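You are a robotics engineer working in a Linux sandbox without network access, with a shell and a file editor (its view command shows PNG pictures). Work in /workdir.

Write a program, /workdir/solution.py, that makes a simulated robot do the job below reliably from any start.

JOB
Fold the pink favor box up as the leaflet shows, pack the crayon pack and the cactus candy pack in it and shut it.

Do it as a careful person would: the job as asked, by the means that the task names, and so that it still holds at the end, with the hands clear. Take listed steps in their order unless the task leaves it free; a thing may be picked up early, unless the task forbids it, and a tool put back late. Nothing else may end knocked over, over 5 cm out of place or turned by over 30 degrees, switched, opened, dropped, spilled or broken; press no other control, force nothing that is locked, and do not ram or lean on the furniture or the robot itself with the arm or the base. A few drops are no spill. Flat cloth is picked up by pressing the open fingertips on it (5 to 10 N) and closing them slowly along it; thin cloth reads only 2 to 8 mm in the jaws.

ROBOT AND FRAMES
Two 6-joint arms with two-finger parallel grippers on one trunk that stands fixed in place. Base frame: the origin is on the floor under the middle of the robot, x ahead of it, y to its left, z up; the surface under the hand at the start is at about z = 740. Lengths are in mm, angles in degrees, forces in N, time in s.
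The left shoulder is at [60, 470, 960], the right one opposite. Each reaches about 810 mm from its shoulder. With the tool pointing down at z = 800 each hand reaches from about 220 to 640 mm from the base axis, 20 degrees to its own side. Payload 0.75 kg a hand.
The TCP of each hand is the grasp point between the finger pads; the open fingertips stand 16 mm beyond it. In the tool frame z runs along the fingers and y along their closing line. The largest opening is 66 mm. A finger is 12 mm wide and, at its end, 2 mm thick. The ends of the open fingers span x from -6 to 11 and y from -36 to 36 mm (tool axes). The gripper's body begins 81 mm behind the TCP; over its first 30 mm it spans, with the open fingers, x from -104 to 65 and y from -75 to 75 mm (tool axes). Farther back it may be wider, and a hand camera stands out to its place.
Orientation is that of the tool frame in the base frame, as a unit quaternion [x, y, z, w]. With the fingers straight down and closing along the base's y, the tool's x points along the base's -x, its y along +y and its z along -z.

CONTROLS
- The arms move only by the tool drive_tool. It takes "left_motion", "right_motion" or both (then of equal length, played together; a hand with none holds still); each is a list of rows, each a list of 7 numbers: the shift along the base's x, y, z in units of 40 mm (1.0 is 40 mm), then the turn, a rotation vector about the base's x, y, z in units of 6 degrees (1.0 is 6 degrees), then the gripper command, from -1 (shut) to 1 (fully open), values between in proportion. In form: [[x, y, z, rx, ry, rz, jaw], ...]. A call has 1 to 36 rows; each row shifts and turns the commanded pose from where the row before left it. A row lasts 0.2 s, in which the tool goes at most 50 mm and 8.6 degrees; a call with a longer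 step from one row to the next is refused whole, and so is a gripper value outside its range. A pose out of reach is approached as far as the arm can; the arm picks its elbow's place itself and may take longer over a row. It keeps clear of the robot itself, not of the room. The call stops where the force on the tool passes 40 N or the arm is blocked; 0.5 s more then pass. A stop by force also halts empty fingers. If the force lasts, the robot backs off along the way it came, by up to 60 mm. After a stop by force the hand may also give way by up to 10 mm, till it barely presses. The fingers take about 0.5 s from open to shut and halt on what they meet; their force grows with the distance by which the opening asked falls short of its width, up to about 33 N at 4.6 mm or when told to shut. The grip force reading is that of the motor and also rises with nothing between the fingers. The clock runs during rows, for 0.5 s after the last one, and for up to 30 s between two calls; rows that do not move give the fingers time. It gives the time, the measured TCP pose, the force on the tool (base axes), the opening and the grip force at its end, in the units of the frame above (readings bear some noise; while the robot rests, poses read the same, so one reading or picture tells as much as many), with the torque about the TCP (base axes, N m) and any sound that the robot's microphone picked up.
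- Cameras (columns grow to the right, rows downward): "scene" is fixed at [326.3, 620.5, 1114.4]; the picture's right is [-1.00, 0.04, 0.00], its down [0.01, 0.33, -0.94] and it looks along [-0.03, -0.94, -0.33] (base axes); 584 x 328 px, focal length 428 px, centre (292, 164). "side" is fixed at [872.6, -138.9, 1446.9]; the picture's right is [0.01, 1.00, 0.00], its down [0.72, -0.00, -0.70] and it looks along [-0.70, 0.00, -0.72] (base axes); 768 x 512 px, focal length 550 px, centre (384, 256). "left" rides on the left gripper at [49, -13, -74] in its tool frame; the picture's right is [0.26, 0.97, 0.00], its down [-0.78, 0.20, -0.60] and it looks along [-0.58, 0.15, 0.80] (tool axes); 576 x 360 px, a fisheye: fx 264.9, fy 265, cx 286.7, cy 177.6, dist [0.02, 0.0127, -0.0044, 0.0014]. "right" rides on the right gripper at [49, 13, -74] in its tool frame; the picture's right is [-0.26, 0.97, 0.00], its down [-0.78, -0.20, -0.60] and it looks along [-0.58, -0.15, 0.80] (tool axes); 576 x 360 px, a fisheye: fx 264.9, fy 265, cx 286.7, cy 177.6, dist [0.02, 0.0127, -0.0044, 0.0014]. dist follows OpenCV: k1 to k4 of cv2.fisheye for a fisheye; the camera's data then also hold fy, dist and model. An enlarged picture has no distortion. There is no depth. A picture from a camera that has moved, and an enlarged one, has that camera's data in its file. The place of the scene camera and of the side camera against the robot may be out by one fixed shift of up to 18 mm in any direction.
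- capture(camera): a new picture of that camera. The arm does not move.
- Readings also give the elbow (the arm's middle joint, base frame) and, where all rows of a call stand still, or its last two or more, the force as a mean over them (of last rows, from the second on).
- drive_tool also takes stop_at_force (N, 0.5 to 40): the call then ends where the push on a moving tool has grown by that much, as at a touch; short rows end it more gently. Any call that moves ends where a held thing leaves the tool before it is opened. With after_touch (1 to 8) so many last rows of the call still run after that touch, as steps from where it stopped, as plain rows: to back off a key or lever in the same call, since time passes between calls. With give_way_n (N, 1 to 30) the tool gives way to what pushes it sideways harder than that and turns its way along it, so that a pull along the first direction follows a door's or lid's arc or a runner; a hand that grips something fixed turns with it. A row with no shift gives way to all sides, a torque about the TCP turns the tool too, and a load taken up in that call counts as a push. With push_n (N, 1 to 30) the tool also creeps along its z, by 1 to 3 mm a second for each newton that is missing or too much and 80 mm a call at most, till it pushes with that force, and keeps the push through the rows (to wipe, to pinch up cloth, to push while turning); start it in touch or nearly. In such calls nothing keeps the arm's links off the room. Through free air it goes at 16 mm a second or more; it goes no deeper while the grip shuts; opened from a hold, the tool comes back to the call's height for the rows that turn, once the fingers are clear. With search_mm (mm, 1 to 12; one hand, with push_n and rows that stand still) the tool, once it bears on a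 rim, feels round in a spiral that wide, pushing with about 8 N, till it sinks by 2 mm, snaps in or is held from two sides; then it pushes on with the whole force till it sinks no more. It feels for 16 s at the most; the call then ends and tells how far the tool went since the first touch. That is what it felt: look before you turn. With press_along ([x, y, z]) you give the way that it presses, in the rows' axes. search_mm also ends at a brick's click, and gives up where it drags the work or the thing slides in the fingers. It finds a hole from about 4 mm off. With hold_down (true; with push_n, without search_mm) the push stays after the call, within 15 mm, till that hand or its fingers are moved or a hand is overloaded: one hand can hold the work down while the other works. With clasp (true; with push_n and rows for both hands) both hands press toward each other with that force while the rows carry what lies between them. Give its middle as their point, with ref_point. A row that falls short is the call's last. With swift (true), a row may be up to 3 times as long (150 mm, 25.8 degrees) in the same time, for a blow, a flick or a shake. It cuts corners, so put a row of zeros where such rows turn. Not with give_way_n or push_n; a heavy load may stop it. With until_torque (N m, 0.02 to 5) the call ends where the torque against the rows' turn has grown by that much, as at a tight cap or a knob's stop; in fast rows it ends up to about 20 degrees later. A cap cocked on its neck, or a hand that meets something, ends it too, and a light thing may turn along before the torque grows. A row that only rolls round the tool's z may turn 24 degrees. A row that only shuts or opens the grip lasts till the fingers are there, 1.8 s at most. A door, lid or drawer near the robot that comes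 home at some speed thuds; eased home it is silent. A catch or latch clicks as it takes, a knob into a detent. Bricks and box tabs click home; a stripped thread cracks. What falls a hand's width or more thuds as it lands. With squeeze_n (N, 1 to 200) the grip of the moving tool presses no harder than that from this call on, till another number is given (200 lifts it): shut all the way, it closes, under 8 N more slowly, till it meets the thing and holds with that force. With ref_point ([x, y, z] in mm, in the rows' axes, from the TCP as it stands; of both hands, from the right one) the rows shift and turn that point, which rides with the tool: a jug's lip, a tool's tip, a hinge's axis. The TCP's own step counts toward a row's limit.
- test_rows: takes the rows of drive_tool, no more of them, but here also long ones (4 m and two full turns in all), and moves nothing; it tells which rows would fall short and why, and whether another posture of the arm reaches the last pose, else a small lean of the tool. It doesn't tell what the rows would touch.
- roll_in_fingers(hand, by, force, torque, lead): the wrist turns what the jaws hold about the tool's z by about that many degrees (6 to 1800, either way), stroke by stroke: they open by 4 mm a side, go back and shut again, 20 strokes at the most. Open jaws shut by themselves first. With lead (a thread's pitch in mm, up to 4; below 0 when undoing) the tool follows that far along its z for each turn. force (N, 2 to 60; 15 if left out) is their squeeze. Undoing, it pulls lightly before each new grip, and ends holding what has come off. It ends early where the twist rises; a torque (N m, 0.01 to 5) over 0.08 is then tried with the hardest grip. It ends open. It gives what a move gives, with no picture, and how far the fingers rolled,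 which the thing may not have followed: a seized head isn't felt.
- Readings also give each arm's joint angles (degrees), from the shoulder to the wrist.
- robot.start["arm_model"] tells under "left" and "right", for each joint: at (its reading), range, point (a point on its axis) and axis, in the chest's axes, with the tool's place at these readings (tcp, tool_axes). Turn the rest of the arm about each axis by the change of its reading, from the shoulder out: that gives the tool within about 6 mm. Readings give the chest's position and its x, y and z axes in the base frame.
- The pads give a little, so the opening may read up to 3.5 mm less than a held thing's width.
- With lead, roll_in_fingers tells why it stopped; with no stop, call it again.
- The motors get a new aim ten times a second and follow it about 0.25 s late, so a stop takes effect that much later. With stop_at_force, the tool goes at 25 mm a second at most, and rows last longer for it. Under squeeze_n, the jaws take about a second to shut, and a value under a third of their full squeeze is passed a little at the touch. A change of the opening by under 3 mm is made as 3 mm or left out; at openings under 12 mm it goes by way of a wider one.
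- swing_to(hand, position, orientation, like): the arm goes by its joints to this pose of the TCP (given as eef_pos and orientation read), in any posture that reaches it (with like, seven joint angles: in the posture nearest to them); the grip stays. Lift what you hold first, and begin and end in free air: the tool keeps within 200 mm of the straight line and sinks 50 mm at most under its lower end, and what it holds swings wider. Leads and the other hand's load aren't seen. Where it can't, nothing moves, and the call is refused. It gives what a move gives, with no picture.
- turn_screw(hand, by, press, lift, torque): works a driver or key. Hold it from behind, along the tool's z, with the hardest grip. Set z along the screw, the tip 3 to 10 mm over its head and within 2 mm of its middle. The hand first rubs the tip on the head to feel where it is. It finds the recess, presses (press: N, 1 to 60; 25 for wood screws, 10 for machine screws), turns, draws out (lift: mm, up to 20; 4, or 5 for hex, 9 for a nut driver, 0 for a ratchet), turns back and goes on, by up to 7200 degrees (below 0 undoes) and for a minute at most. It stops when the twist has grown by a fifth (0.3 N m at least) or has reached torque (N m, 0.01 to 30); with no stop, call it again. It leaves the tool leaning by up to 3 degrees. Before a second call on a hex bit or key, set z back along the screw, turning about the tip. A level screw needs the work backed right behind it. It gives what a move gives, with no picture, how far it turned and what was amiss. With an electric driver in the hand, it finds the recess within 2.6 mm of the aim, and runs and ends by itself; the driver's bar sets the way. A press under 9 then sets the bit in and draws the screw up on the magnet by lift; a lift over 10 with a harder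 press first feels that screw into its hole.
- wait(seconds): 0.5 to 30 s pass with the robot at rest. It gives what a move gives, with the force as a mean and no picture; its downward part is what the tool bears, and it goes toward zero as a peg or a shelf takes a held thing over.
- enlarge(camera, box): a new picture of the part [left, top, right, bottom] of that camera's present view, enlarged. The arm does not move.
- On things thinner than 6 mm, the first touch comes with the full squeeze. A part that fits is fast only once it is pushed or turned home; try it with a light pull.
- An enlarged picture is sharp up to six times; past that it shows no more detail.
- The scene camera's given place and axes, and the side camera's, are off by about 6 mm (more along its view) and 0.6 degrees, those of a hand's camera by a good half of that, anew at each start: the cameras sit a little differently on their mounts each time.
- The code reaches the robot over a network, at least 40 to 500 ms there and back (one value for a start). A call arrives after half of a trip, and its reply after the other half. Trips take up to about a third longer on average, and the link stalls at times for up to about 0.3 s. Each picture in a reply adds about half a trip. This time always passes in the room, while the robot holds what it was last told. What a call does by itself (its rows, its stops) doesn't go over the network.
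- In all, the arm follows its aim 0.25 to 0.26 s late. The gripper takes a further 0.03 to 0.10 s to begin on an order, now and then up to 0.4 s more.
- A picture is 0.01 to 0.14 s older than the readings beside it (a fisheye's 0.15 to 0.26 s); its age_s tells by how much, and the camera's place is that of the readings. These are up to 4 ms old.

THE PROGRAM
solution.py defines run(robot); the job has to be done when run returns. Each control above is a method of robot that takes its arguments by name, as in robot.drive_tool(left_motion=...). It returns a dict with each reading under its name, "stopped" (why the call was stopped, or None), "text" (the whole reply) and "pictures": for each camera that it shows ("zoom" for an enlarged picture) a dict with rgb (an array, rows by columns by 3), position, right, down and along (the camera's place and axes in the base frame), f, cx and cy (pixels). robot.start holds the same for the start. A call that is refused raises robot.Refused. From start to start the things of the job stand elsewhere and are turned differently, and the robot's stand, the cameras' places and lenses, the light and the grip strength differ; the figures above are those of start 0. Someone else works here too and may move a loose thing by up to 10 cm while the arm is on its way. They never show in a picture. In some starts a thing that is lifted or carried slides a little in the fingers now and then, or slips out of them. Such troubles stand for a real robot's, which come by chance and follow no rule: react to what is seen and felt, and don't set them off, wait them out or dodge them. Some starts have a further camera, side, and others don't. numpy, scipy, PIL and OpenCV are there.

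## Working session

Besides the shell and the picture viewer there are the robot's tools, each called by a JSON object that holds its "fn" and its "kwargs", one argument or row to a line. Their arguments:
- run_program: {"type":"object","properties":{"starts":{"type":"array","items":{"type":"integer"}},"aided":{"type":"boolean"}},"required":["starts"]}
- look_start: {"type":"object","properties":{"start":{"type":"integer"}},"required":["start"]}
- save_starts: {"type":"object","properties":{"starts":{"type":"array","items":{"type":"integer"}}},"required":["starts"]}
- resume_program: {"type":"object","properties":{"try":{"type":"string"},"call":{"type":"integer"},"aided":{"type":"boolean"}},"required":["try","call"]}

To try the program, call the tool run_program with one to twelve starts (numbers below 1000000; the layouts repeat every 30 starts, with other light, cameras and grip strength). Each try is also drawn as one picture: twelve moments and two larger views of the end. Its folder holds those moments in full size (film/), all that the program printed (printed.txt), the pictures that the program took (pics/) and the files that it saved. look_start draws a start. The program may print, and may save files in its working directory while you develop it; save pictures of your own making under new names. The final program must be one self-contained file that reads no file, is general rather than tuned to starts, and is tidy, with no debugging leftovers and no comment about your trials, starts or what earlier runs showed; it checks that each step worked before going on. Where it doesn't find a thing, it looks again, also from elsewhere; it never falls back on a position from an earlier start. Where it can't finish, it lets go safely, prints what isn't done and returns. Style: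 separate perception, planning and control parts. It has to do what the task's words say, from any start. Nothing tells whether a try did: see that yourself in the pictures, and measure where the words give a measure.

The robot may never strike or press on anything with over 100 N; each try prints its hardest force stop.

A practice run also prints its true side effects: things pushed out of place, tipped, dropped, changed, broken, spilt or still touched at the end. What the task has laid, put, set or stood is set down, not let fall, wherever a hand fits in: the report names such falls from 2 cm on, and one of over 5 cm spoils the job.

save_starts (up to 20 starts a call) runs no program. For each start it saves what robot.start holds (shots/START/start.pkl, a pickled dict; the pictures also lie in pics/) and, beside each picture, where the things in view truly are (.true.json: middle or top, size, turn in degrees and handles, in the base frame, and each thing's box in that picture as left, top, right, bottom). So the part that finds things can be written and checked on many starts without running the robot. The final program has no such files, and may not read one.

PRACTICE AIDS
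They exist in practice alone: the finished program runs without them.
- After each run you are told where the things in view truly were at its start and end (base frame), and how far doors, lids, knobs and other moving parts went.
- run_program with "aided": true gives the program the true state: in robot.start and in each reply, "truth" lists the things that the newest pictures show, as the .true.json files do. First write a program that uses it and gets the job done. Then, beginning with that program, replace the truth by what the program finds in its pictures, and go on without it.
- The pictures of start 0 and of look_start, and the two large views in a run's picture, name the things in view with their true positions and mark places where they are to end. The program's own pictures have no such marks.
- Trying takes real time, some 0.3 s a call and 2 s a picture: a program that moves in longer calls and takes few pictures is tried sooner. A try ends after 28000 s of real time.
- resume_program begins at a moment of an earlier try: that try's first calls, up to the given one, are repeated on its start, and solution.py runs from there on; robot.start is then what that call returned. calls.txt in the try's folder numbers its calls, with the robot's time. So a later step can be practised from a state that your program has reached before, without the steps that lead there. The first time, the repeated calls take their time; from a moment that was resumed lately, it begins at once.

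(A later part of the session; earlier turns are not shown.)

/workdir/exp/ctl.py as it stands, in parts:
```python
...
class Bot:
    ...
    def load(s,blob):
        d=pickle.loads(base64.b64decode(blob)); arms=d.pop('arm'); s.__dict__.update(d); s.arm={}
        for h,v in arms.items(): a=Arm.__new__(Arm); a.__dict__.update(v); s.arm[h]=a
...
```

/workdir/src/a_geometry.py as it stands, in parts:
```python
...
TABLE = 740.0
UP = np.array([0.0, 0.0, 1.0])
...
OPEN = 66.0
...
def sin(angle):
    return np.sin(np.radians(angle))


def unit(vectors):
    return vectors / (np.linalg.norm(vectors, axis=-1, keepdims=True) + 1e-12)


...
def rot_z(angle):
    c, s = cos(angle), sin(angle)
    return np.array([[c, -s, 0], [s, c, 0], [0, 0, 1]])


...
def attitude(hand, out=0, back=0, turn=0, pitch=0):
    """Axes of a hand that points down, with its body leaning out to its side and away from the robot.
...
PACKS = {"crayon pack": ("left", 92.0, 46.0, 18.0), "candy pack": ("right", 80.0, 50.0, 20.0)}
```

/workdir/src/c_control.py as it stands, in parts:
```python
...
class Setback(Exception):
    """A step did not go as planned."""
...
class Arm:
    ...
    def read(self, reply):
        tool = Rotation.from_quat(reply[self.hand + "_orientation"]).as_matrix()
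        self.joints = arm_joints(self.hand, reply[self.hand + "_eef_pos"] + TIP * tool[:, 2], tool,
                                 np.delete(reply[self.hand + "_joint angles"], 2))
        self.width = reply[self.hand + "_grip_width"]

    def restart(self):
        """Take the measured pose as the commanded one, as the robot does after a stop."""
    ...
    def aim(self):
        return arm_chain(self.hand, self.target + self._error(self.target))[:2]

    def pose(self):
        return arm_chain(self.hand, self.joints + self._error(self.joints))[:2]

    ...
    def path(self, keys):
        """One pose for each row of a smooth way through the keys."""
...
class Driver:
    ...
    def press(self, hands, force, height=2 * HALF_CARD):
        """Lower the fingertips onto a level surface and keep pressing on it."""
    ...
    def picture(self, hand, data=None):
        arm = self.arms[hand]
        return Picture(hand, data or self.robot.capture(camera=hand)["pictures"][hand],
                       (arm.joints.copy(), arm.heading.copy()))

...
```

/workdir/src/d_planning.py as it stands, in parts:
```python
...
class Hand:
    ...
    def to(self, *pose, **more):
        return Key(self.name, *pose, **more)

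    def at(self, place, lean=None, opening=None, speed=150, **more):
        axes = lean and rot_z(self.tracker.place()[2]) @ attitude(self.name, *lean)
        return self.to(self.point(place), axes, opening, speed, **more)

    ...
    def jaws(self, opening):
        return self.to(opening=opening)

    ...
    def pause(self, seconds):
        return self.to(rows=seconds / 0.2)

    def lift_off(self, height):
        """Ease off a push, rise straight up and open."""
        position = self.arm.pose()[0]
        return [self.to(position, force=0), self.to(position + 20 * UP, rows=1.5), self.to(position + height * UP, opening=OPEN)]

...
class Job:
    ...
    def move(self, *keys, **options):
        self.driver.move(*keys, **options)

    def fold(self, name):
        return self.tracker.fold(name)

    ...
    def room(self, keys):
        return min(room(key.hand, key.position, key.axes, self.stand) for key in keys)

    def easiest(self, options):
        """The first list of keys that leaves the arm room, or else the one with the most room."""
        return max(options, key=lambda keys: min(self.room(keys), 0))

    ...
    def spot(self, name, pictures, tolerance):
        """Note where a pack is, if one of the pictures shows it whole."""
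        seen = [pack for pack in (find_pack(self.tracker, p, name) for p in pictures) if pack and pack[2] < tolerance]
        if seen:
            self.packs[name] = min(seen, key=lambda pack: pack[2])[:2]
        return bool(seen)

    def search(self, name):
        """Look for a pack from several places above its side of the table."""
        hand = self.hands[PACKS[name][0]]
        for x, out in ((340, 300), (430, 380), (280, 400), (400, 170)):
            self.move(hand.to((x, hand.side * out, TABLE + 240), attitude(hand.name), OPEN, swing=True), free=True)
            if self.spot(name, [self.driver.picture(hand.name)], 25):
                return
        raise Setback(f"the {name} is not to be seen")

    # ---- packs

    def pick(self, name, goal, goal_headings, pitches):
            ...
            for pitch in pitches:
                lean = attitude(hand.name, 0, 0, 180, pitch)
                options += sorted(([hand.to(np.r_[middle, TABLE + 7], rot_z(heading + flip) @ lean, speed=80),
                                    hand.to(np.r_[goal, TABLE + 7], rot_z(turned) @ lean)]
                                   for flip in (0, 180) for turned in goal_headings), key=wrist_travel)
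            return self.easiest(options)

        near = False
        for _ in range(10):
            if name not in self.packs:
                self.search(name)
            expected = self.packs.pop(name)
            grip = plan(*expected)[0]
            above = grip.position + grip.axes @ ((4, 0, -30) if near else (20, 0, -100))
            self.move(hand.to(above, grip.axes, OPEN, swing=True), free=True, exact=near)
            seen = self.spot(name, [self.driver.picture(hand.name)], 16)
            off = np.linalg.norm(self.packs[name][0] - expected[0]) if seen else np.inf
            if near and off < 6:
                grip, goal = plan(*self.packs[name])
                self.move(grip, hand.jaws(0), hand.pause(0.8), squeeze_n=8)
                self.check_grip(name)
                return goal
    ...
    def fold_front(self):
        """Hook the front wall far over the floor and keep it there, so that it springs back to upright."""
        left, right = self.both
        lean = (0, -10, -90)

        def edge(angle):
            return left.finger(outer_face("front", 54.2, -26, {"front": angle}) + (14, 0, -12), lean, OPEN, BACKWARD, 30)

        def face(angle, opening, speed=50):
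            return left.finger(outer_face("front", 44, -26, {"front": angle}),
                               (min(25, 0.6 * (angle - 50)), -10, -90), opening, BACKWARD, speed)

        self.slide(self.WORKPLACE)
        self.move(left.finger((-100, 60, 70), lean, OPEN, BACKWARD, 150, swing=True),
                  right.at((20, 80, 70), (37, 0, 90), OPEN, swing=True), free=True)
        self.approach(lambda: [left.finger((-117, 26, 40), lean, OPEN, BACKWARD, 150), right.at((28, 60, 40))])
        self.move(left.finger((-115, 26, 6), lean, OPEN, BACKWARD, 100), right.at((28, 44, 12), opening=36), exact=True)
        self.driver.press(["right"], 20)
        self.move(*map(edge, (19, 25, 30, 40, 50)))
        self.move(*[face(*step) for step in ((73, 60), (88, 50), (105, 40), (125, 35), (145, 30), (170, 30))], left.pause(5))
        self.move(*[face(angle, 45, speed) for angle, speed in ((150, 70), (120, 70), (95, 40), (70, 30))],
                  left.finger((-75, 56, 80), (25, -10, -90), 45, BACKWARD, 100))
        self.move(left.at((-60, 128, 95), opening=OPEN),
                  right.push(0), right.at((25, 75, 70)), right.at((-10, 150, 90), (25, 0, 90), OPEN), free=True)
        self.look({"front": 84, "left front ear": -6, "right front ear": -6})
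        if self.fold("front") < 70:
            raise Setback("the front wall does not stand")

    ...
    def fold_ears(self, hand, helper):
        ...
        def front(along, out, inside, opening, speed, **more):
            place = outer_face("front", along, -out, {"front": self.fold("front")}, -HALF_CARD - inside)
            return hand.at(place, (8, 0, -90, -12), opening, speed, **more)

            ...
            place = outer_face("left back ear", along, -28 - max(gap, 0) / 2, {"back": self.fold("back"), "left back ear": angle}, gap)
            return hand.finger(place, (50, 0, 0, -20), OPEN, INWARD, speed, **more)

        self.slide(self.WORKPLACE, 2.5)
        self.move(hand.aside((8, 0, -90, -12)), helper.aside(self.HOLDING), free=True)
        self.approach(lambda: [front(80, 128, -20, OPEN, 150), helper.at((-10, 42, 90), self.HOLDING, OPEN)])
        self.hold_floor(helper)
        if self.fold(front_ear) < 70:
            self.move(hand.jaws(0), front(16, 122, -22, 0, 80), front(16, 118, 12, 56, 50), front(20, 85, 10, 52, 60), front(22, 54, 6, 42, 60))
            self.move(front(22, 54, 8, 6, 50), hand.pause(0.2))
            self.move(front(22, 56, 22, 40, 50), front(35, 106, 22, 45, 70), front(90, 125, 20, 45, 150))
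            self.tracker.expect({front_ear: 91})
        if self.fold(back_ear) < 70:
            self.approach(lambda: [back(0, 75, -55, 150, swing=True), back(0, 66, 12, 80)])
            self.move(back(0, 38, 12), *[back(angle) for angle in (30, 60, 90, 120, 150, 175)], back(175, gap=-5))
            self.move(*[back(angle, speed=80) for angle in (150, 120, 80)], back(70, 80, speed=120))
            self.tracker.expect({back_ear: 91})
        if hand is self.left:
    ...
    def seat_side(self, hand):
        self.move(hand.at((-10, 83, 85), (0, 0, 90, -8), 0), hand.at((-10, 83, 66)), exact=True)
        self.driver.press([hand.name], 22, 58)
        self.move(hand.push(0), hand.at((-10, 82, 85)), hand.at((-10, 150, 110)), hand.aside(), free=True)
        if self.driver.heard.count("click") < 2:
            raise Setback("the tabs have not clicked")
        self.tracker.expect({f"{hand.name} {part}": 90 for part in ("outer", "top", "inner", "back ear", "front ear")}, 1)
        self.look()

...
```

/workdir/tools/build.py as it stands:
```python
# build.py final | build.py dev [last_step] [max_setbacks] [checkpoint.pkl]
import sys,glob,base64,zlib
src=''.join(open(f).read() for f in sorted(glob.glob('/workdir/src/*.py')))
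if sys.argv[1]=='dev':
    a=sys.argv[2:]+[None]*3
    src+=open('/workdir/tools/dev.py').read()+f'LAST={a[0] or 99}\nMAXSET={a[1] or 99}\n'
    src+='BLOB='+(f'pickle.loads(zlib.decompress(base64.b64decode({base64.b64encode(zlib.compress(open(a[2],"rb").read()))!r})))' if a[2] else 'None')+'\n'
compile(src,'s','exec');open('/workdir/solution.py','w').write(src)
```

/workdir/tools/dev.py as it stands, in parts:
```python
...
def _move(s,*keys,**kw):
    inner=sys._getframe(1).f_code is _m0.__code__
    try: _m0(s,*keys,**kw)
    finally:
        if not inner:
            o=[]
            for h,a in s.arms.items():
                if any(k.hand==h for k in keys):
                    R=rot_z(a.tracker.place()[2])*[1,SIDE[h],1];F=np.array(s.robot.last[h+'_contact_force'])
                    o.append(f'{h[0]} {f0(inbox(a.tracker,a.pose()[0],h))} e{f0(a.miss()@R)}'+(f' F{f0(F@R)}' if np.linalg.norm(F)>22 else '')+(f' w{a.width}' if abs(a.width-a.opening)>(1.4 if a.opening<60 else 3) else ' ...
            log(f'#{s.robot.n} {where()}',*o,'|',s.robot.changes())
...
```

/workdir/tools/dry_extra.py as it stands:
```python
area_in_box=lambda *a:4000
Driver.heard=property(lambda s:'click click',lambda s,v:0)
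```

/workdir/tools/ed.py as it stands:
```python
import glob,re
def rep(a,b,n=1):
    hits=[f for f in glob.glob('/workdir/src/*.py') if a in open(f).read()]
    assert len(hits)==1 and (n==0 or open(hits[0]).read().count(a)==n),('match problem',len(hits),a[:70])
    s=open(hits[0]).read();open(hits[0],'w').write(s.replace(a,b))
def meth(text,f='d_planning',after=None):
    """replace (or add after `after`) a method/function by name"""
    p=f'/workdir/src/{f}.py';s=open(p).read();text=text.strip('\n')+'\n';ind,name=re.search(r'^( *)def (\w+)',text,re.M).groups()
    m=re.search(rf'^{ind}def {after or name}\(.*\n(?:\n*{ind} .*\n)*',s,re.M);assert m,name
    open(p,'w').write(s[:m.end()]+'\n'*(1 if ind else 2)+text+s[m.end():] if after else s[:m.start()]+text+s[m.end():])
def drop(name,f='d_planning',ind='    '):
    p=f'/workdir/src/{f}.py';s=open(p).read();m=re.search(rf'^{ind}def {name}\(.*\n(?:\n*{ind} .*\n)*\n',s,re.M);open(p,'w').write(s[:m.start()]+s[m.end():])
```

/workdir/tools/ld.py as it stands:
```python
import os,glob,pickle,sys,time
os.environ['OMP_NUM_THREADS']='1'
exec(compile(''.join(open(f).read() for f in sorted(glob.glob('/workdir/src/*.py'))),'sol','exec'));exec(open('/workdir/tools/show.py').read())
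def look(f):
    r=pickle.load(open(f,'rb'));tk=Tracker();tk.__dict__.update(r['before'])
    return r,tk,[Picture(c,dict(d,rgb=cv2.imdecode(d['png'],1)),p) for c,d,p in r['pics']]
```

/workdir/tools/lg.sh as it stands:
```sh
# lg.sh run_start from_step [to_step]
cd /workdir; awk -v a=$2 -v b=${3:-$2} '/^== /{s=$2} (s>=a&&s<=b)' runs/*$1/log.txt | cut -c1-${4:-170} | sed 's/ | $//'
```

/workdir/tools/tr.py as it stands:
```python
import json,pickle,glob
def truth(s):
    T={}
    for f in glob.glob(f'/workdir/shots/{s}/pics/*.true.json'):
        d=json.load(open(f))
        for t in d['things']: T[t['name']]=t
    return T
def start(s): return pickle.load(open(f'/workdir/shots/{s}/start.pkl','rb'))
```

```bash
cd /workdir; for s in 0 3 4 5; do echo $s $(bash tools/lg.sh 061_start$s 5 8 | grep -v LOOK | grep -o -E "^#[0-9]+ [a-z_]{6}|F=[0-9]+" | grep -B1 "F=" | grep -v "^--" | tr '\n' ' ' | sed 's/#[0-9]* //g'); done; bash tools/lg.sh 061_start0 14 15 140;  bash tools/lg.sh 061_start3 15 15 140 | tail -13; grep -h "close_right+1[12]" runs/061*/log.txt
```

```text
0 fold_f F=49 fold_f F=144 fold_f F=84 fold_e F=78 fold_e F=82 hold_f F=80 fold_e F=75 fold_e F=80 roll_s F=84
3 fold_f F=47 fold_f F=139 back_o F=72 fold_f F=155 fold_f F=90 hold_f F=87 hold_f F=85 back_o F=78 fold_e F=76 fold_e F=78 fold_e F=82 fold_e F=83 roll_s F=87
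4 fold_f F=52 fold_f F=154 fold_f F=89 hold_f F=85 fold_e F=79 fold_e F=81 fold_e F=77 fold_e F=81 roll_s F=83
5 fold_f F=51 fold_f F=156 fold_f F=90 hold_f F=87 hold_f F=84 fold_e F=78 back_o F=83 fold_e F=80 fold_e F=83 fold_e F=81 fold_e F=84 close_ F=82 roll_s F=86 close_ F=88
== 14 fold_right_wing call 276 t=519 real=660
#277 fold_right_+2 l 52,171,118 e-4,1,-2 r 38,185,124 e-2,0,-1
  LOOK280 727/0.99 d 0,2,-2 -1,-1,0 box 1,-1,0 lt=90~3(81) li=90~3(98) rt=90~3(80) ri=90~3(100)
#282 fold_right_+2 l 55,170,124 e-1,0,4 r 40,185,125 e0,0,0
#283 fold_right_+4 l 56,50,116 e-1,2,0 w1.8 r 80,170,120 e0,0,0 | L=1 box=376,3,0 cra=378,33,752,0,0 cac=375,-28,753,1,0
#284 pinch_wing+5 r 80,112,117 e-1,0,1
#285 pinch_wing+6 r 49,51,115 e-1,1,-1 | rw=140
#286 pinch_wing+8 r 53,51,115 e-1,1,-1 w5.6 | rw=172
== 15 shut_lid call 286 t=540 real=686
#287 shut_lid+13 l 55,149,115 e-1,-1,-1
#288 pinch_wing+5 l 79,114,121 e-1,2,-1
#289 pinch_wing+6 l 49,53,126 e-1,3,-2 | L=-1 lw=136 box=378,5,-2 cra=382,35,752,-2,0 cac=376,-27,753,-2,0
#290 pinch_wing+8 l 55,52,126 e1,2,-2 w5.6 | lw=172 box=376,4,0 cra=379,34,752,0,0 cac=375,-27,753,0,0
#291 shut_lid+15 r 40,150,145 e0,0,0 | rw=103 box=377,1,2 cra=379,32,752,1,0 cac=377,-30,753,2,0
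  LOOK294 759/0.99 d 1,1,0 -6,-2,0 box 2,0,0 lt=90~4(81) li=90~4(98) lw=170~12(172) rt=90~3(80) ri=90~3(100) rw=100~6(103)
#295 shut_lid+18 l 5,51,104 e3,1,1 w5.6 r -1,160,190 e-1,0,0 | B=91 L=45 box=380,-1,4 cra=380,30,753,4,1 cac=380,-32,754,4,1
  LOOK298 635/0.99 d -1,3,0 -6,-3,0 box 1,0,-1 L=45~1(45) lt=90~4(81) li=90~4(98) lw=169~12(172) rt=90~3(80) ri=90~3(100)
#299 shut_lid+20 r -19,-14,165 e1,1,1 | T=2
#300 shut_lid+21 r 0,-17,85 e-12,-2,-3 | L=48 T=116 box=387,2,7 cra=385,33,753,6,1 cac=388,-29,754,6,1
#301 shut_lid+22 l -7,53,82 e4,3,1 w5.6 r -9,-14,67 e-1,1,-1 | L=66 T=111 box=387,0,9 cra=384,31,752,8,0 cac=389,-30,753,8,0
  LOOK304 800/0.98 d -3,0,1 -7,0,-1 box 1,0,0 L=66~1(66) T=112~4(111) lt=90~4(81) li=90~4(98) lw=169~12(172) rt=90~3(80) ri=90~3(100)
#305 shut_lid+24 r -29,0,93 e1,0,7 | T=103 box=385,0,9 cra=382,31,752,8,0 cac=387,-31,753,8,0
#306 shut_lid+26 l -37,125,92 e-1,0,1 | lw=103
#307 shut_lid+27 r -32,3,54 e-2,3,-6 | L=91 T=88
#308 shut_lid+28 l 18,190,116 e0,1,1 r -39,186,115 e0,0,0
  LOOK311 1241/0.97 d 2,1,0 5,-2,1 box 1,-1,-1 L=90~2(91) T=84~2(88) lt=90~4(81) li=90~4(98) lw=100~12(103) rt=90~3(80) ri=90~3(100)
END t=593 real=781 
  LOOK360 807/0.99 d 1,0,-1 -4,0,0 box 4,-4,-1 lw=170~12(172) rw=102~5(103)
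#361 shut_lid+18 l 2,47,105 e1,-3,3 w6.2 r -1,160,192 e-1,0,2 | B=91 L=43 box=386,-6,3 cra=390,25,752,3,0 cac=394,-35,753,-178,0
  LOOK364 819/0.96 d 1,3,0 -4,-3,0 box 4,-4,-1 L=44~1(43) lw=158~2(172)
#365 shut_lid+20 r -19,-16,166 e1,-1,2 | T=3
#366 shut_lid+21 r -1,-20,84 e-12,-5,-4 | L=47 T=116 box=394,-2,5 cra=396,29,752,4,0 cac=402,-31,753,-176,0
#367 shut_lid+22 l -6,50,84 e5,0,3 w5.9 r -10,-16,67 e-1,-1,-2 | L=64 T=112 box=394,-4,8 cra=395,28,752,7,0 cac=404,-32,753,-174,0
  LOOK370 1096/0.98 d -4,0,0 -6,0,0 box 3,-6,-1 L=64~1(64) T=112~2(111) lw=158~3(172)
#371 shut_lid+24 r -28,-3,92 e2,-3,6 | L=66 T=103 cac=402,-32,753,-174,0
#372 shut_lid+26 l -37,125,89 e-1,0,-3 | lw=103 box=391,-1,9 cra=392,30,752,7,0 cac=401,-30,753,-173,0
#373 shut_lid+27 r -32,1,52 e-2,1,-8 | L=91 T=88 box=390,-4,9 cra=390,27,752,8,0 cac=400,-32,753,-173,0
#374 shut_lid+28 l 14,188,116 e1,-2,1 r -33,187,117 e1,0,2
  LOOK377 1497/0.97 d 3,-3,0 1,1,0 box 4,-4,-1 L=91~1(91) T=90~12(88) lw=100~12(103)
END t=758 real=961 
```

View /workdir/runs/061_start0/film.png

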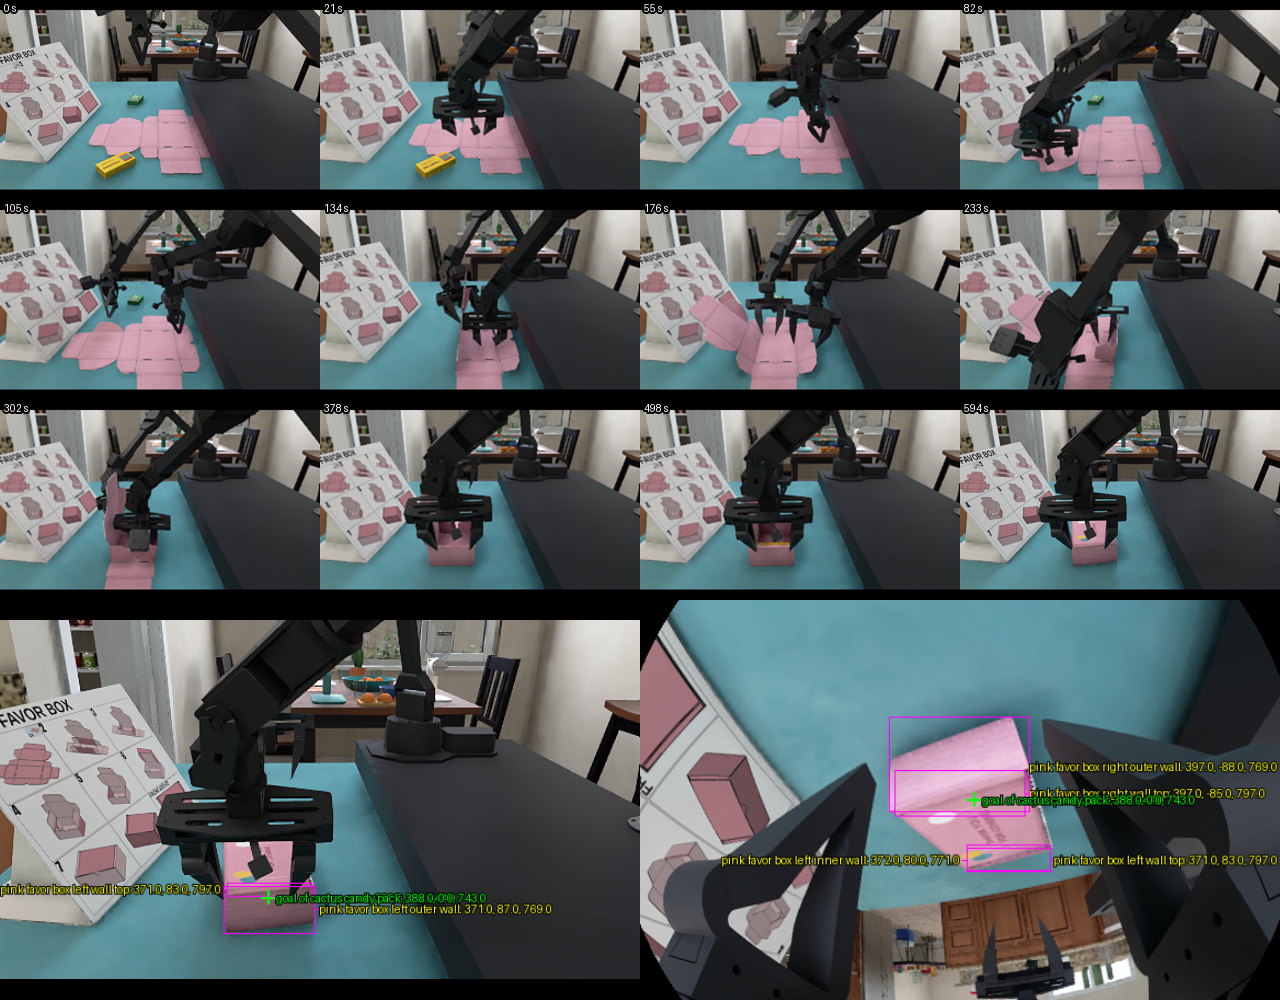

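```bash
cd /workdir; cat > tmp/p3.py <<'E'
import sys; sys.path.insert(0,'tools')
from ed import *
rep('''        self.width = reply[self.hand + "_grip_width"]
''','''        self.width = reply[self.hand + "_grip_width"]
        self.load = np.linalg.norm(reply[self.hand + "_contact_force"])
''')
rep('''((73, 60), (88, 50), (105, 40), (125, 35), (145, 30), (170, 30))], left.pause(5))
''','''((73, 60), (88, 50), (105, 40), (125, 35), (136, 30))], face(150, 30, 20))
        for angle in (156, 162, 168):
            if left.arm.pose()[0][2] > TABLE + 28 and max(left.arm.load, right.arm.load) < 30:
                self.move(face(angle, 30, 15))
        self.move(left.pause(6))
''')
rep('''        self.driver.press(["right"], 20)
        self.move(*map(edge''','''        self.driver.press(["right"], 18)
        self.move(*map(edge''')
rep('''        if self.fold("front") < 70:''','''        if self.fold("front") < 78:''')
rep('''            self.move(hand.jaws(0), front(16, 122, -22, 0, 80), front(16, 118, 12, 56, 50), front(20, 85, 10, 52, 60), front(22, 54, 6, 42, 60))
''','''            before = -18 + 38 * sin(min(self.fold(front_ear), 0))
            self.move(front(60, 142, before, 0, 120), front(16, 142, before, 0, 100), front(16, 120, before, 0, 80),
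                      front(16, 118, 12, 56, 50), front(20, 85, 10, 52, 60), front(22, 54, 6, 42, 60))
''')
rep('''hand.at((-10, 83, 85), (0, 0, 90, -8), 0), hand.at((-10, 83, 66))''','''hand.at((-10, 79, 85), (-5, 0, 90, -8), 0), hand.at((-10, 79, 66))''')
rep('''hand.at((-10, 82, 85)), hand.at((-10, 150, 110))''','''hand.at((-10, 79, 85)), hand.at((-10, 150, 110))''')
meth('''
    def search(self, name):
        """Look for a pack from several places above its side of the table."""
        hand = self.hands[PACKS[name][0]]
        for x, out, turn in ((400, 330, 180), (340, 330, 0), (420, 120, 0), (380, 120, 180), (350, 480, 90), (520, 380, 90)):
            self.move(hand.to((x, hand.side * out, TABLE + 240), attitude(hand.name, 0, 0, turn), OPEN, swing=True), free=True)
            if self.spot(name, [self.driver.picture(hand.name)], 30):
                return
        raise Setback(f"the {name} is not to be seen")
''')
meth('''
    def draw_out(self, name, middle):
        """Press on a pack that lies where it can't be gripped, and draw it toward the open table."""
        hand = self.hands[PACKS[name][0]]
        top = np.r_[middle, TABLE + PACKS[name][3]]
        way = 70 * unit(np.r_[(420, 370 * hand.side) - middle, 0])
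        axes = self.easiest([[hand.to(top - 15 * UP, attitude(hand.name, 0, back, turn))]
                             for back in (0, 15, -15, 30, -30) for turn in (0, 90, 180)])[0].axes
        self.move(hand.to(top + 60 * UP, axes, 0, swing=True), hand.to(top + 12 * UP), exact=True)
        self.driver.press([hand.name], 7, PACKS[name][3])
        self.move(hand.to(hand.arm.aim()[0] + way, speed=50))
        self.move(*hand.lift_off(70), free=True)
''',after='pick')
rep('''            above = grip.position + grip.axes @''','''            if self.room([grip]) < -6:
                self.draw_out(name, expected[0])
                near = False
                continue
            above = grip.position + grip.axes @''')
rep('''        for _ in range(10):
            if name not in self.packs:''','''        for _ in range(12):
            if name not in self.packs:''')
E
python3 tmp/p3.py; sed -i 's/np.linalg.norm(F)>22/np.linalg.norm(F)>20/' tools/dev.py; cat > tmp/reach.py <<'E'
exec(open('tools/ld.py').read())
STAND=pickle.load(open('/workdir/tmp/stand.pkl','rb'))
for pitches in ((0,15,-15,30,-30),(-12,)):
  for y in (200,300,385,480):
    print(pitches,y,end=': ')
    for x in (200,230,260,300,400,500,560,620,660):
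        r=[max(room('left',np.array([x,y,747.]),rot_z(h+f)@attitude('left',0,0,180,p),STAND[1]) for p in pitches for f in (0,180)) for h in (0,45,90,135)]
        print(x,''.join('.' if v>-6 else 'X' for v in r),end='  ')
    print()
print(STAND[1][:,1].min(),STAND[1][:,1].max())
E
python3 tmp/reach.py; python3 tools/dry2.py 5 7 10
```

```text
(0, 15, -15, 30, -30) 200: 200 .XXX  230 ..X.  260 ....  300 ....  400 ....  500 ....  560 ....  620 .XX.  660 .XXX  
(0, 15, -15, 30, -30) 300: 200 .XXX  230 ..X.  260 ....  300 ....  400 ....  500 ....  560 ....  620 ....  660 .XX.  
(0, 15, -15, 30, -30) 385: 200 .XXX  230 ..X.  260 ....  300 ....  400 ....  500 ....  560 ....  620 ....  660 ..X.  
(0, 15, -15, 30, -30) 480: 200 .XXX  230 ..X.  260 ....  300 ....  400 ....  500 ....  560 ....  620 ....  660 ..X.  
(-12,) 200: 200 XXXX  230 .XXX  260 ....  300 ....  400 ....  500 ....  560 ....  620 .XX.  660 XXXX  
(-12,) 300: 200 XXXX  230 .XXX  260 ....  300 ....  400 ....  500 ....  560 ....  620 ....  660 XXX.  
(-12,) 385: 200 XXXX  230 .XXX  260 ....  300 ....  400 ....  500 ....  560 ....  620 X...  660 X.X.  
(-12,) 480: 200 XXXX  230 .XXX  260 ....  300 ....  400 ....  500 ....  560 ....  620 X...  660 X.X.  
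-159.91069039236453 322.2517276006235
start 10
  t 261
```

```bash
cd /workdir; python3 tools/build.py dev 30 3
```

```text
(no output)
```

{"fn": "run_program", "kwargs": {
  "starts": [2,4,5,6,7,8,9,11,12,14],
  "aided": true
}}

```text
start 2: the program ran to its end; ended at 594 s after 333 calls; force stops 0; side effects: none; picture: runs/062_start2/film.png
truly, at the start (base frame, mm): pink favor box middle [374.0, -34.0, 741.0], turned -56.0 degrees; crayon pack middle [342.0, 319.0, 749.0], turned 99.0 degrees; pink favor box inside top [377.0, -32.0, 743.0], turned -56.0 degrees; cactus candy pack middle [313.0, -283.0, 750.0], turned 107.0 degrees; pink favor box left back ear middle [382.0, 103.0, 741.0], turned to 0.0 degrees (shut 90.0, open 0.0); pink favor box right front ear middle [367.0, -171.0, 741.0], turned to -0.0 degrees (shut 90.0, open 0.0); pink favor box left lid wing middle [459.0, 140.0, 741.0], turned to 0.0 degrees (shut 90.0, open 0.0); pink favor box right outer wall middle [439.0, -131.0, 741.0], turned to -0.0 degrees (shut 90.0, open 0.0); pink favor box right wall top middle [456.0, -156.0, 741.0], turned to 0.0 degrees (shut 90.0, open 0.0); pink favor box right inner wall middle [473.0, -181.0, 741.0], turned to 0.0 degrees (shut 90.0, open 0.0); pink favor box left outer wall middle [310.0, 62.0, 741.0], turned to -0.0 degrees (shut 90.0, open 0.0); pink favor box back wall middle [444.0, 13.0, 741.0], turned to -0.0 degrees (shut 90.0, open 0.0); pink favor box left wall top middle [292.0, 88.0, 741.0], turned to 0.0 degrees (shut 90.0, open 0.0); pink favor box front wall middle [305.0, -81.0, 741.0], turned to 0.0 degrees (shut 90.0, open 0.0); pink favor box lid middle [512.0, 58.0, 741.0], turned to -0.0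 degrees (shut 90.0, open 0.0); pink favor box left inner wall middle [275.0, 113.0, 741.0], turned to 0.0 degrees (shut 90.0, open 0.0)
truly, at the end (base frame, mm): pink favor box middle [392.0, -7.0, 741.0], turned -85.0 degrees; crayon pack middle [395.0, 25.0, 752.0], turned 3.0 degrees; pink favor box inside top [396.0, -7.0, 743.0], turned -85.0 degrees; cactus candy pack middle [396.0, -38.0, 753.0], turned -176.0 degrees; pink favor box left wall top middle [385.0, 78.0, 796.0], turned to 92.8 degrees (shut 90.0, open 0.0); pink favor box right wall top middle [399.0, -92.0, 796.0], turned to 92.2 degrees (shut 90.0, open 0.0); pink favor box left outer wall middle [385.0, 81.0, 769.0], turned to 89.5 degrees (shut 90.0, open 0.0); pink favor box right outer wall middle [399.0, -95.0, 769.0], turned to 89.5 degrees (shut 90.0, open 0.0); pink favor box right front ear middle [367.0, -95.0, 768.0], turned to 89.5 degrees (shut 90.0, open 0.0); pink favor box left back ear middle [416.0, 80.0, 767.0], turned to 89.5 degrees (shut 90.0, open 0.0); pink favor box left inner wall middle [385.0, 74.0, 769.0], turned to 86.4 degrees (shut 90.0, open 0.0); pink favor box right inner wall middle [398.0, -88.0, 769.0], turned to 87.1 degrees (shut 90.0, open 0.0); pink favor box left lid wing middle [386.0, 65.0, 775.0], turned to 103.3 degrees (shut 90.0, open 0.0); pink favor box left front ear middle [353.0, 75.0, 768.0], turned to 89.5 degrees (shut 90.0, open 0.0); pink favor box right lid wing middle [398.0, -80.0, 775.0], turned to 102.9 degrees (shut 90.0, open 0.0); pink favor box right back ear middle [430.0, -89.0, 767.0], turned to 89.5 degrees (shut 90.0, open 0.0)
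truly, parts that move: pink favor box left back ear turns from 90 (shut) to 0 (open) degrees: 0 at the start, 0 to 172 on the way, 89.5 at the end; pink favor box right front ear turns from 90 (shut) to 0 (open) degrees: -0 at the start, -27.9 to 172 on the way, 89.5 at the end; pink favor box left lid wing turns from 90 (shut) to 0 (open) degrees: 0 at the start, 0 to 172 on the way, 103.3 at the end; pink favor box right outer wall turns from 90 (shut) to 0 (open) degrees: -0 at the start, -0 to 90.6 on the way, 89.5 at the end; pink favor box right wall top turns from 90 (shut) to 0 (open) degrees: 0 at the start, 0 to 98.6 on the way, 92.2 at the end; pink favor box right inner wall turns from 90 (shut) to 0 (open) degrees: 0 at the start, 0 to 110.4 on the way, 87.1 at the end; pink favor box left outer wall turns from 90 (shut) to 0 (open) degrees: -0 at the start, -0 to 90.6 on the way, 89.5 at the end; pink favor box back wall turns from 90 (shut) to 0 (open) degrees: -0 at the start, -0 to 94 on the way, 91.2 at the end
1 make_room the candy pack is not in the fingers

start 4: the program ran to its end; ended at 665 s after 342 calls; force stops 0; side effects: none; picture: runs/062_start4/film.png
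truly, at the start (base frame, mm): pink favor box middle [334.0, -37.0, 741.0], turned -116.0 degrees; crayon pack middle [536.0, 320.0, 749.0], turned -110.0 degrees; pink favor box inside top [337.0, -38.0, 743.0], turned -116.0 degrees; cactus candy pack middle [477.0, -335.0, 750.0], turned 61.0 degrees; pink favor box left front ear middle [306.0, 98.0, 741.0], turned to -0.0 degrees (shut 90.0, open 0.0); pink favor box left wall top middle [397.0, 96.0, 741.0], turned to 0.0 degrees (shut 90.0, open 0.0); pink favor box left inner wall middle [410.0, 123.0, 741.0], turned to 0.0 degrees (shut 90.0, open 0.0); pink favor box right back ear middle [361.0, -171.0, 741.0], turned to 0.0 degrees (shut 90.0, open 0.0); pink favor box right outer wall middle [283.0, -141.0, 741.0], turned to -0.0 degrees (shut 90.0, open 0.0); pink favor box left outer wall middle [384.0, 68.0, 741.0], turned to -0.0 degrees (shut 90.0, open 0.0); pink favor box right wall top middle [270.0, -169.0, 741.0], turned to 0.0 degrees (shut 90.0, open 0.0); pink favor box right inner wall middle [257.0, -196.0, 741.0], turned to 0.0 degrees (shut 90.0, open 0.0); pink favor box back wall middle [409.0, -73.0, 741.0], turned to -0.0 degrees (shut 90.0, open 0.0); pink favor box right lid wing middle [443.0, -197.0, 741.0], turned to 0.0 degrees (shut 90.0, open 0.0); pink favor box right front ear middle [212.0, -100.0, 741.0], turned to -0.0 degrees (shut 90.0, open 0.0); pink favor box front wall middle [258.0, -1.0, 741.0], turned to 0.0 degrees (shut 90.0, open 0.0)
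truly, at the end (base frame, mm): pink favor box middle [394.0, 5.0, 741.0], turned -81.0 degrees; crayon pack middle [390.0, 39.0, 752.0], turned -171.0 degrees; pink favor box inside top [398.0, 6.0, 743.0], turned -81.0 degrees; cactus candy pack middle [399.0, -23.0, 753.0], turned 10.0 degrees; pink favor box right wall top middle [408.0, -79.0, 796.0], turned to 93.5 degrees (shut 90.0, open 0.0); pink favor box left wall top middle [381.0, 89.0, 796.0], turned to 92.0 degrees (shut 90.0, open 0.0); pink favor box right front ear middle [376.0, -84.0, 768.0], turned to 89.5 degrees (shut 90.0, open 0.0); pink favor box right outer wall middle [408.0, -83.0, 769.0], turned to 89.5 degrees (shut 90.0, open 0.0); pink favor box left outer wall middle [380.0, 92.0, 769.0], turned to 89.5 degrees (shut 90.0, open 0.0); pink favor box right inner wall middle [407.0, -75.0, 769.0], turned to 85.7 degrees (shut 90.0, open 0.0); pink favor box left back ear middle [411.0, 94.0, 767.0], turned to 89.5 degrees (shut 90.0, open 0.0); pink favor box right lid wing middle [406.0, -67.0, 775.0], turned to 103.0 degrees (shut 90.0, open 0.0); pink favor box left inner wall middle [381.0, 85.0, 769.0], turned to 87.2 degrees (shut 90.0, open 0.0); pink favor box left lid wing middle [383.0, 76.0, 775.0], turned to 103.3 degrees (shut 90.0, open 0.0); pink favor box right back ear middle [438.0, -74.0, 767.0], turned to 89.5 degrees (shut 90.0, open 0.0); pink favor box left front ear middle [349.0, 84.0, 768.0], turned to 89.5 degrees (shut 90.0, open 0.0)
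truly, parts that move: pink favor box left front ear turns from 90 (shut) to 0 (open) degrees: -0 at the start, -18.4 to 172 on the way, 89.5 at the end; pink favor box left wall top turns from 90 (shut) to 0 (open) degrees: 0 at the start, 0 to 97.9 on the way, 92 at the end; pink favor box left inner wall turns from 90 (shut) to 0 (open) degrees: 0 at the start, 0 to 109.4 on the way, 87.2 at the end; pink favor box right back ear turns from 90 (shut) to 0 (open) degrees: 0 at the start, 0 to 172 on the way, 89.5 at the end; pink favor box right outer wall turns from 90 (shut) to 0 (open) degrees: -0 at the start, -0 to 90.8 on the way, 89.5 at the end; pink favor box left outer wall turns from 90 (shut) to 0 (open) degrees: -0 at the start, -0 to 90.7 on the way, 89.5 at the end; pink favor box right wall top turns from 90 (shut) to 0 (open) degrees: 0 at the start, 0 to 98.5 on the way, 93.5 at the end; pink favor box right inner wall turns from 90 (shut) to 0 (open) degrees: 0 at the start, 0 to 110.9 on the way, 85.7 at the end

start 5: the program ran to its end; ended at 603 s after 343 calls; force stops 0; side effects: none; picture: runs/062_start5/film.png
truly, at the start (base frame, mm): pink favor box middle [315.0, -23.0, 741.0], turned -70.0 degrees; crayon pack middle [329.0, 336.0, 749.0], turned 74.0 degrees; pink favor box inside top [319.0, -21.0, 743.0], turned -70.0 degrees; cactus candy pack middle [297.0, -321.0, 750.0], turned 70.0 degrees; pink favor box right outer wall middle [355.0, -132.0, 741.0], turned to -0.0 degrees (shut 90.0, open 0.0); pink favor box right wall top middle [366.0, -161.0, 741.0], turned to 0.0 degrees (shut 90.0, open 0.0); pink favor box right front ear middle [275.0, -154.0, 741.0], turned to -0.0 degrees (shut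 90.0, open 0.0); pink favor box right inner wall middle [376.0, -189.0, 741.0], turned to 0.0 degrees (shut 90.0, open 0.0); pink favor box right back ear middle [430.0, -97.0, 741.0], turned to 0.0 degrees (shut 90.0, open 0.0); pink favor box front wall middle [236.0, -51.0, 741.0], turned to 0.0 degrees (shut 90.0, open 0.0); pink favor box back wall middle [394.0, 6.0, 741.0], turned to -0.0 degrees (shut 90.0, open 0.0); pink favor box left back ear middle [355.0, 109.0, 741.0], turned to 0.0 degrees (shut 90.0, open 0.0); pink favor box left outer wall middle [275.0, 86.0, 741.0], turned to -0.0 degrees (shut 90.0, open 0.0); pink favor box left wall top middle [265.0, 115.0, 741.0], turned to 0.0 degrees (shut 90.0, open 0.0); pink favor box left inner wall middle [254.0, 144.0, 741.0], turned to 0.0 degrees (shut 90.0, open 0.0); pink favor box right lid wing middle [506.0, -56.0, 741.0], turned to 0.0 degrees (shut 90.0, open 0.0)
truly, at the end (base frame, mm): pink favor box middle [382.0, 6.0, 741.0], turned -78.0 degrees; crayon pack middle [379.0, 40.0, 752.0], turned 12.0 degrees; pink favor box inside top [386.0, 7.0, 743.0], turned -78.0 degrees; cactus candy pack middle [389.0, -21.0, 753.0], turned 11.0 degrees; pink favor box right wall top middle [399.0, -77.0, 796.0], turned to 93.6 degrees (shut 90.0, open 0.0); pink favor box left wall top middle [365.0, 90.0, 796.0], turned to 91.5 degrees (shut 90.0, open 0.0); pink favor box right front ear middle [368.0, -84.0, 768.0], turned to 89.5 degrees (shut 90.0, open 0.0); pink favor box right outer wall middle [400.0, -80.0, 769.0], turned to 89.5 degrees (shut 90.0, open 0.0); pink favor box left outer wall middle [364.0, 93.0, 769.0], turned to 89.5 degrees (shut 90.0, open 0.0); pink favor box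 left back ear middle [395.0, 96.0, 767.0], turned to 89.5 degrees (shut 90.0, open 0.0); pink favor box right inner wall middle [398.0, -73.0, 769.0], turned to 85.6 degrees (shut 90.0, open 0.0); pink favor box left inner wall middle [366.0, 86.0, 769.0], turned to 87.7 degrees (shut 90.0, open 0.0); pink favor box right lid wing middle [397.0, -65.0, 775.0], turned to 102.8 degrees (shut 90.0, open 0.0); pink favor box left lid wing middle [367.0, 77.0, 775.0], turned to 103.3 degrees (shut 90.0, open 0.0); pink favor box left front ear middle [333.0, 83.0, 768.0], turned to 89.5 degrees (shut 90.0, open 0.0); pink favor box right back ear middle [430.0, -71.0, 767.0], turned to 89.5 degrees (shut 90.0, open 0.0)
truly, parts that move: pink favor box right outer wall turns from 90 (shut) to 0 (open) degrees: -0 at the start, -0 to 90.8 on the way, 89.5 at the end; pink favor box right wall top turns from 90 (shut) to 0 (open) degrees: 0 at the start, 0 to 98.1 on the way, 93.6 at the end; pink favor box right front ear turns from 90 (shut) to 0 (open) degrees: -0 at the start, -41.9 to 172 on the way, 89.5 at the end; pink favor box right inner wall turns from 90 (shut) to 0 (open) degrees: 0 at the start, 0 to 109.8 on the way, 85.6 at the end; pink favor box right back ear turns from 90 (shut) to 0 (open) degrees: 0 at the start, 0 to 172 on the way, 89.5 at the end; pink favor box front wall turns from 90 (shut) to 0 (open) degrees: 0 at the start, 0 to 150.1 on the way, 89.2 at the end; pink favor box back wall turns from 90 (shut) to 0 (open) degrees: -0 at the start, -0 to 92.8 on the way, 91.3 at the end; pink favor box left back ear turns from 90 (shut) to 0 (open) degrees: 0 at the start, 0 to 172 on the way, 89.5 at the end
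3 pry_wing the wing lies flat

start 6: the program ran to its end; ended at 674 s after 360 calls; force stops 1, the hardest at 40 N; side effects: none; picture: runs/062_start6/film.png
truly, at the start (base frame, mm): pink favor box middle [281.0, -145.0, 741.0], turned -76.0 degrees; crayon pack middle [309.0, 192.0, 749.0], turned 128.0 degrees; pink favor box inside top [285.0, -144.0, 743.0], turned -76.0 degrees; cactus candy pack middle [394.0, -356.0, 750.0], turned -167.0 degrees; pink favor box left outer wall middle [254.0, -32.0, 741.0], turned to -0.0 degrees (shut 90.0, open 0.0); pink favor box left wall top middle [246.0, -2.0, 741.0], turned to 0.0 degrees (shut 90.0, open 0.0); pink favor box left back ear middle [335.0, -19.0, 741.0], turned to 0.0 degrees (shut 90.0, open 0.0); pink favor box left inner wall middle [239.0, 27.0, 741.0], turned to 0.0 degrees (shut 90.0, open 0.0); pink favor box left front ear middle [175.0, -58.0, 741.0], turned to -0.0 degrees (shut 90.0, open 0.0); pink favor box left lid wing middle [421.0, -11.0, 741.0], turned to 0.0 degrees (shut 90.0, open 0.0); pink favor box back wall middle [363.0, -125.0, 741.0], turned to -0.0 degrees (shut 90.0, open 0.0); pink favor box right inner wall middle [323.0, -317.0, 741.0], turned to 0.0 degrees (shut 90.0, open 0.0); pink favor box right wall top middle [316.0, -288.0, 741.0], turned to 0.0 degrees (shut 90.0, open 0.0); pink favor box right outer wall middle [309.0, -258.0, 741.0], turned to -0.0 degrees (shut 90.0, open 0.0); pink favor box front wall middle [200.0, -165.0, 741.0], turned to 0.0 degrees (shut 90.0, open 0.0); pink favor box lid middle [443.0, -105.0, 741.0], turned to -0.0 degrees (shut 90.0, open 0.0)
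truly, at the end (base frame, mm): pink favor box middle [352.0, -27.0, 741.0], turned -71.0 degrees; crayon pack middle [341.0, 2.0, 752.0], turned -160.0 degrees; pink favor box inside top [356.0, -26.0, 743.0], turned -71.0 degrees; cactus candy pack middle [360.0, -57.0, 753.0], turned 16.0 degrees; pink favor box left lid wing middle [365.0, 79.0, 852.0], turned to 19.5 degrees (shut 90.0, open 0.0); pink favor box lid middle [403.0, -10.0, 851.0], turned to 1.6 degrees (shut 90.0, open 0.0); pink favor box right wall top middle [380.0, -107.0, 796.0], turned to 93.6 degrees (shut 90.0, open 0.0); pink favor box right lid wing middle [408.0, -85.0, 852.0], turned to 103.2 degrees (shut 90.0, open 0.0); pink favor box tuck flap middle [399.0, -11.0, 930.0], turned to 0.1 degrees (shut 90.0, open 0.0); pink favor box left wall top middle [325.0, 54.0, 796.0], turned to 92.3 degrees (shut 90.0, open 0.0); pink favor box right outer wall middle [381.0, -111.0, 769.0], turned to 89.5 degrees (shut 90.0, open 0.0); pink favor box right front ear middle [350.0, -117.0, 767.0], turned to 89.5 degrees (shut 90.0, open 0.0); pink favor box left back ear middle [355.0, 64.0, 767.0], turned to 89.5 degrees (shut 90.0, open 0.0); pink favor box right inner wall middle [379.0, -104.0, 769.0], turned to 85.7 degrees (shut 90.0, open 0.0); pink favor box back wall middle [405.0, -9.0, 769.0], turned to 90.9 degrees (shut 90.0, open 0.0); pink favor box right back ear middle [409.0, -97.0, 767.0], turned to 89.6 degrees (shut 90.0, open 0.0)
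truly, parts that move: pink favor box left outer wall turns from 90 (shut) to 0 (open) degrees: -0 at the start, -0 to 90.4 on the way, 89.5 at the end; pink favor box left wall top turns from 90 (shut) to 0 (open) degrees: 0 at the start, 0 to 98.5 on the way, 92.3 at the end; pink favor box left back ear turns from 90 (shut) to 0 (open) degrees: 0 at the start, 0 to 172 on the way, 89.5 at the end; pink favor box left inner wall turns from 90 (shut) to 0 (open) degrees: 0 at the start, 0 to 110.8 on the way, 86.9 at the end; pink favor box left front ear turns from 90 (shut) to 0 (open) degrees: -0 at the start, -140 to -0 on the way, -78.5 at the end; pink favor box left lid wing turns from 90 (shut) to 0 (open) degrees: 0 at the start, 0 to 31.2 on the way, 19.5 at the end; pink favor box back wall turns from 90 (shut) to 0 (open) degrees: -0 at the start, -0 to 95.8 on the way, 90.9 at the end; pink favor box right inner wall turns from 90 (shut) to 0 (open) degrees: 0 at the start, 0 to 110.6 on the way, 85.7 at the end
7 fold_ears stopped in row 17 (right hand): the force on the tool passed
15 shut_lid the wing was not caught
15 shut_lid the wing was not caught
15 shut_lid the wing was not caught

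start 7: the program ran to its end; ended at 565 s after 328 calls; force stops 0; side effects: none; picture: runs/062_start7/film.png
truly, at the start (base frame, mm): pink favor box middle [261.0, -60.0, 741.0], turned -64.0 degrees; crayon pack middle [303.0, 301.0, 749.0], turned 75.0 degrees; pink favor box inside top [264.0, -59.0, 743.0], turned -64.0 degrees; cactus candy pack middle [294.0, -336.0, 750.0], turned 73.0 degrees; pink favor box left back ear middle [287.0, 74.0, 741.0], turned to 0.0 degrees (shut 90.0, open 0.0); pink favor box right inner wall middle [338.0, -220.0, 741.0], turned to 0.0 degrees (shut 90.0, open 0.0); pink favor box right wall top middle [325.0, -193.0, 741.0], turned to 0.0 degrees (shut 90.0, open 0.0); pink favor box left outer wall middle [210.0, 44.0, 741.0], turned to -0.0 degrees (shut 90.0, open 0.0); pink favor box left wall top middle [197.0, 72.0, 741.0], turned to 0.0 degrees (shut 90.0, open 0.0); pink favor box left lid wing middle [369.0, 100.0, 741.0], turned to 0.0 degrees (shut 90.0, open 0.0); pink favor box right outer wall middle [311.0, -165.0, 741.0], turned to -0.0 degrees (shut 90.0, open 0.0); pink favor box back wall middle [336.0, -24.0, 741.0], turned to -0.0 degrees (shut 90.0, open 0.0); pink favor box left inner wall middle [183.0, 99.0, 741.0], turned to 0.0 degrees (shut 90.0, open 0.0); pink favor box right front ear middle [234.0, -195.0, 741.0], turned to -0.0 degrees (shut 90.0, open 0.0); pink favor box right back ear middle [383.0, -123.0, 741.0], turned to 0.0 degrees (shut 90.0, open 0.0); pink favor box lid middle [410.0, 12.0, 741.0], turned to -0.0 degrees (shut 90.0, open 0.0)
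truly, at the end (base frame, mm): pink favor box middle [386.0, -6.0, 741.0], turned -79.0 degrees; crayon pack middle [383.0, 27.0, 752.0], turned 11.0 degrees; cactus candy pack middle [395.0, -35.0, 753.0], turned 10.0 degrees; pink favor box right wall top middle [403.0, -90.0, 796.0], turned to 93.4 degrees (shut 90.0, open 0.0); pink favor box left wall top middle [370.0, 77.0, 797.0], turned to 82.9 degrees (shut 90.0, open 0.0); pink favor box right front ear middle [371.0, -96.0, 768.0], turned to 89.5 degrees (shut 90.0, open 0.0); pink favor box right outer wall middle [403.0, -93.0, 769.0], turned to 89.5 degrees (shut 90.0, open 0.0); pink favor box left outer wall middle [369.0, 81.0, 769.0], turned to 89.5 degrees (shut 90.0, open 0.0); pink favor box left back ear middle [401.0, 83.0, 767.0], turned to 89.5 degrees (shut 90.0, open 0.0); pink favor box right inner wall middle [402.0, -86.0, 769.0], turned to 85.8 degrees (shut 90.0, open 0.0); pink favor box left inner wall middle [371.0, 74.0, 770.0], turned to 96.3 degrees (shut 90.0, open 0.0); pink favor box right lid wing middle [400.0, -77.0, 775.0], turned to 102.8 degrees (shut 90.0, open 0.0); pink favor box left lid wing middle [373.0, 65.0, 775.0], turned to 103.3 degrees (shut 90.0, open 0.0); pink favor box right back ear middle [433.0, -84.0, 767.0], turned to 89.5 degrees (shut 90.0, open 0.0); pink favor box lid middle [387.0, -6.0, 794.0], turned to 91.1 degrees (shut 90.0, open 0.0); pink favor box front wall middle [330.0, -17.0, 769.0], turned to 89.1 degrees (shut 90.0, open 0.0)
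truly, parts that move: pink favor box left back ear turns from 90 (shut) to 0 (open) degrees: 0 at the start, 0 to 172 on the way, 89.5 at the end; pink favor box right inner wall turns from 90 (shut) to 0 (open) degrees: 0 at the start, 0 to 110.2 on the way, 85.8 at the end; pink favor box right wall top turns from 90 (shut) to 0 (open) degrees: 0 at the start, 0 to 98 on the way, 93.4 at the end; pink favor box left outer wall turns from 90 (shut) to 0 (open) degrees: -0 at the start, -0 to 92.3 on the way, 89.5 at the end; pink favor box left wall top turns from 90 (shut) to 0 (open) degrees: 0 at the start, 0 to 90 on the way, 82.9 at the end; pink favor box left lid wing turns from 90 (shut) to 0 (open) degrees: 0 at the start, 0 to 172 on the way, 103.3 at the end; pink favor box right outer wall turns from 90 (shut) to 0 (open) degrees: -0 at the start, -0 to 90.9 on the way, 89.5 at the end; pink favor box back wall turns from 90 (shut) to 0 (open) degrees: -0 at the start, -0 to 94.5 on the way, 91.3 at the end

start 8: the program ran to its end; ended at 484 s after 235 calls; force stops 1, the hardest at 40 N; side effects: favor box is still touched; picture: runs/062_start8/film.png
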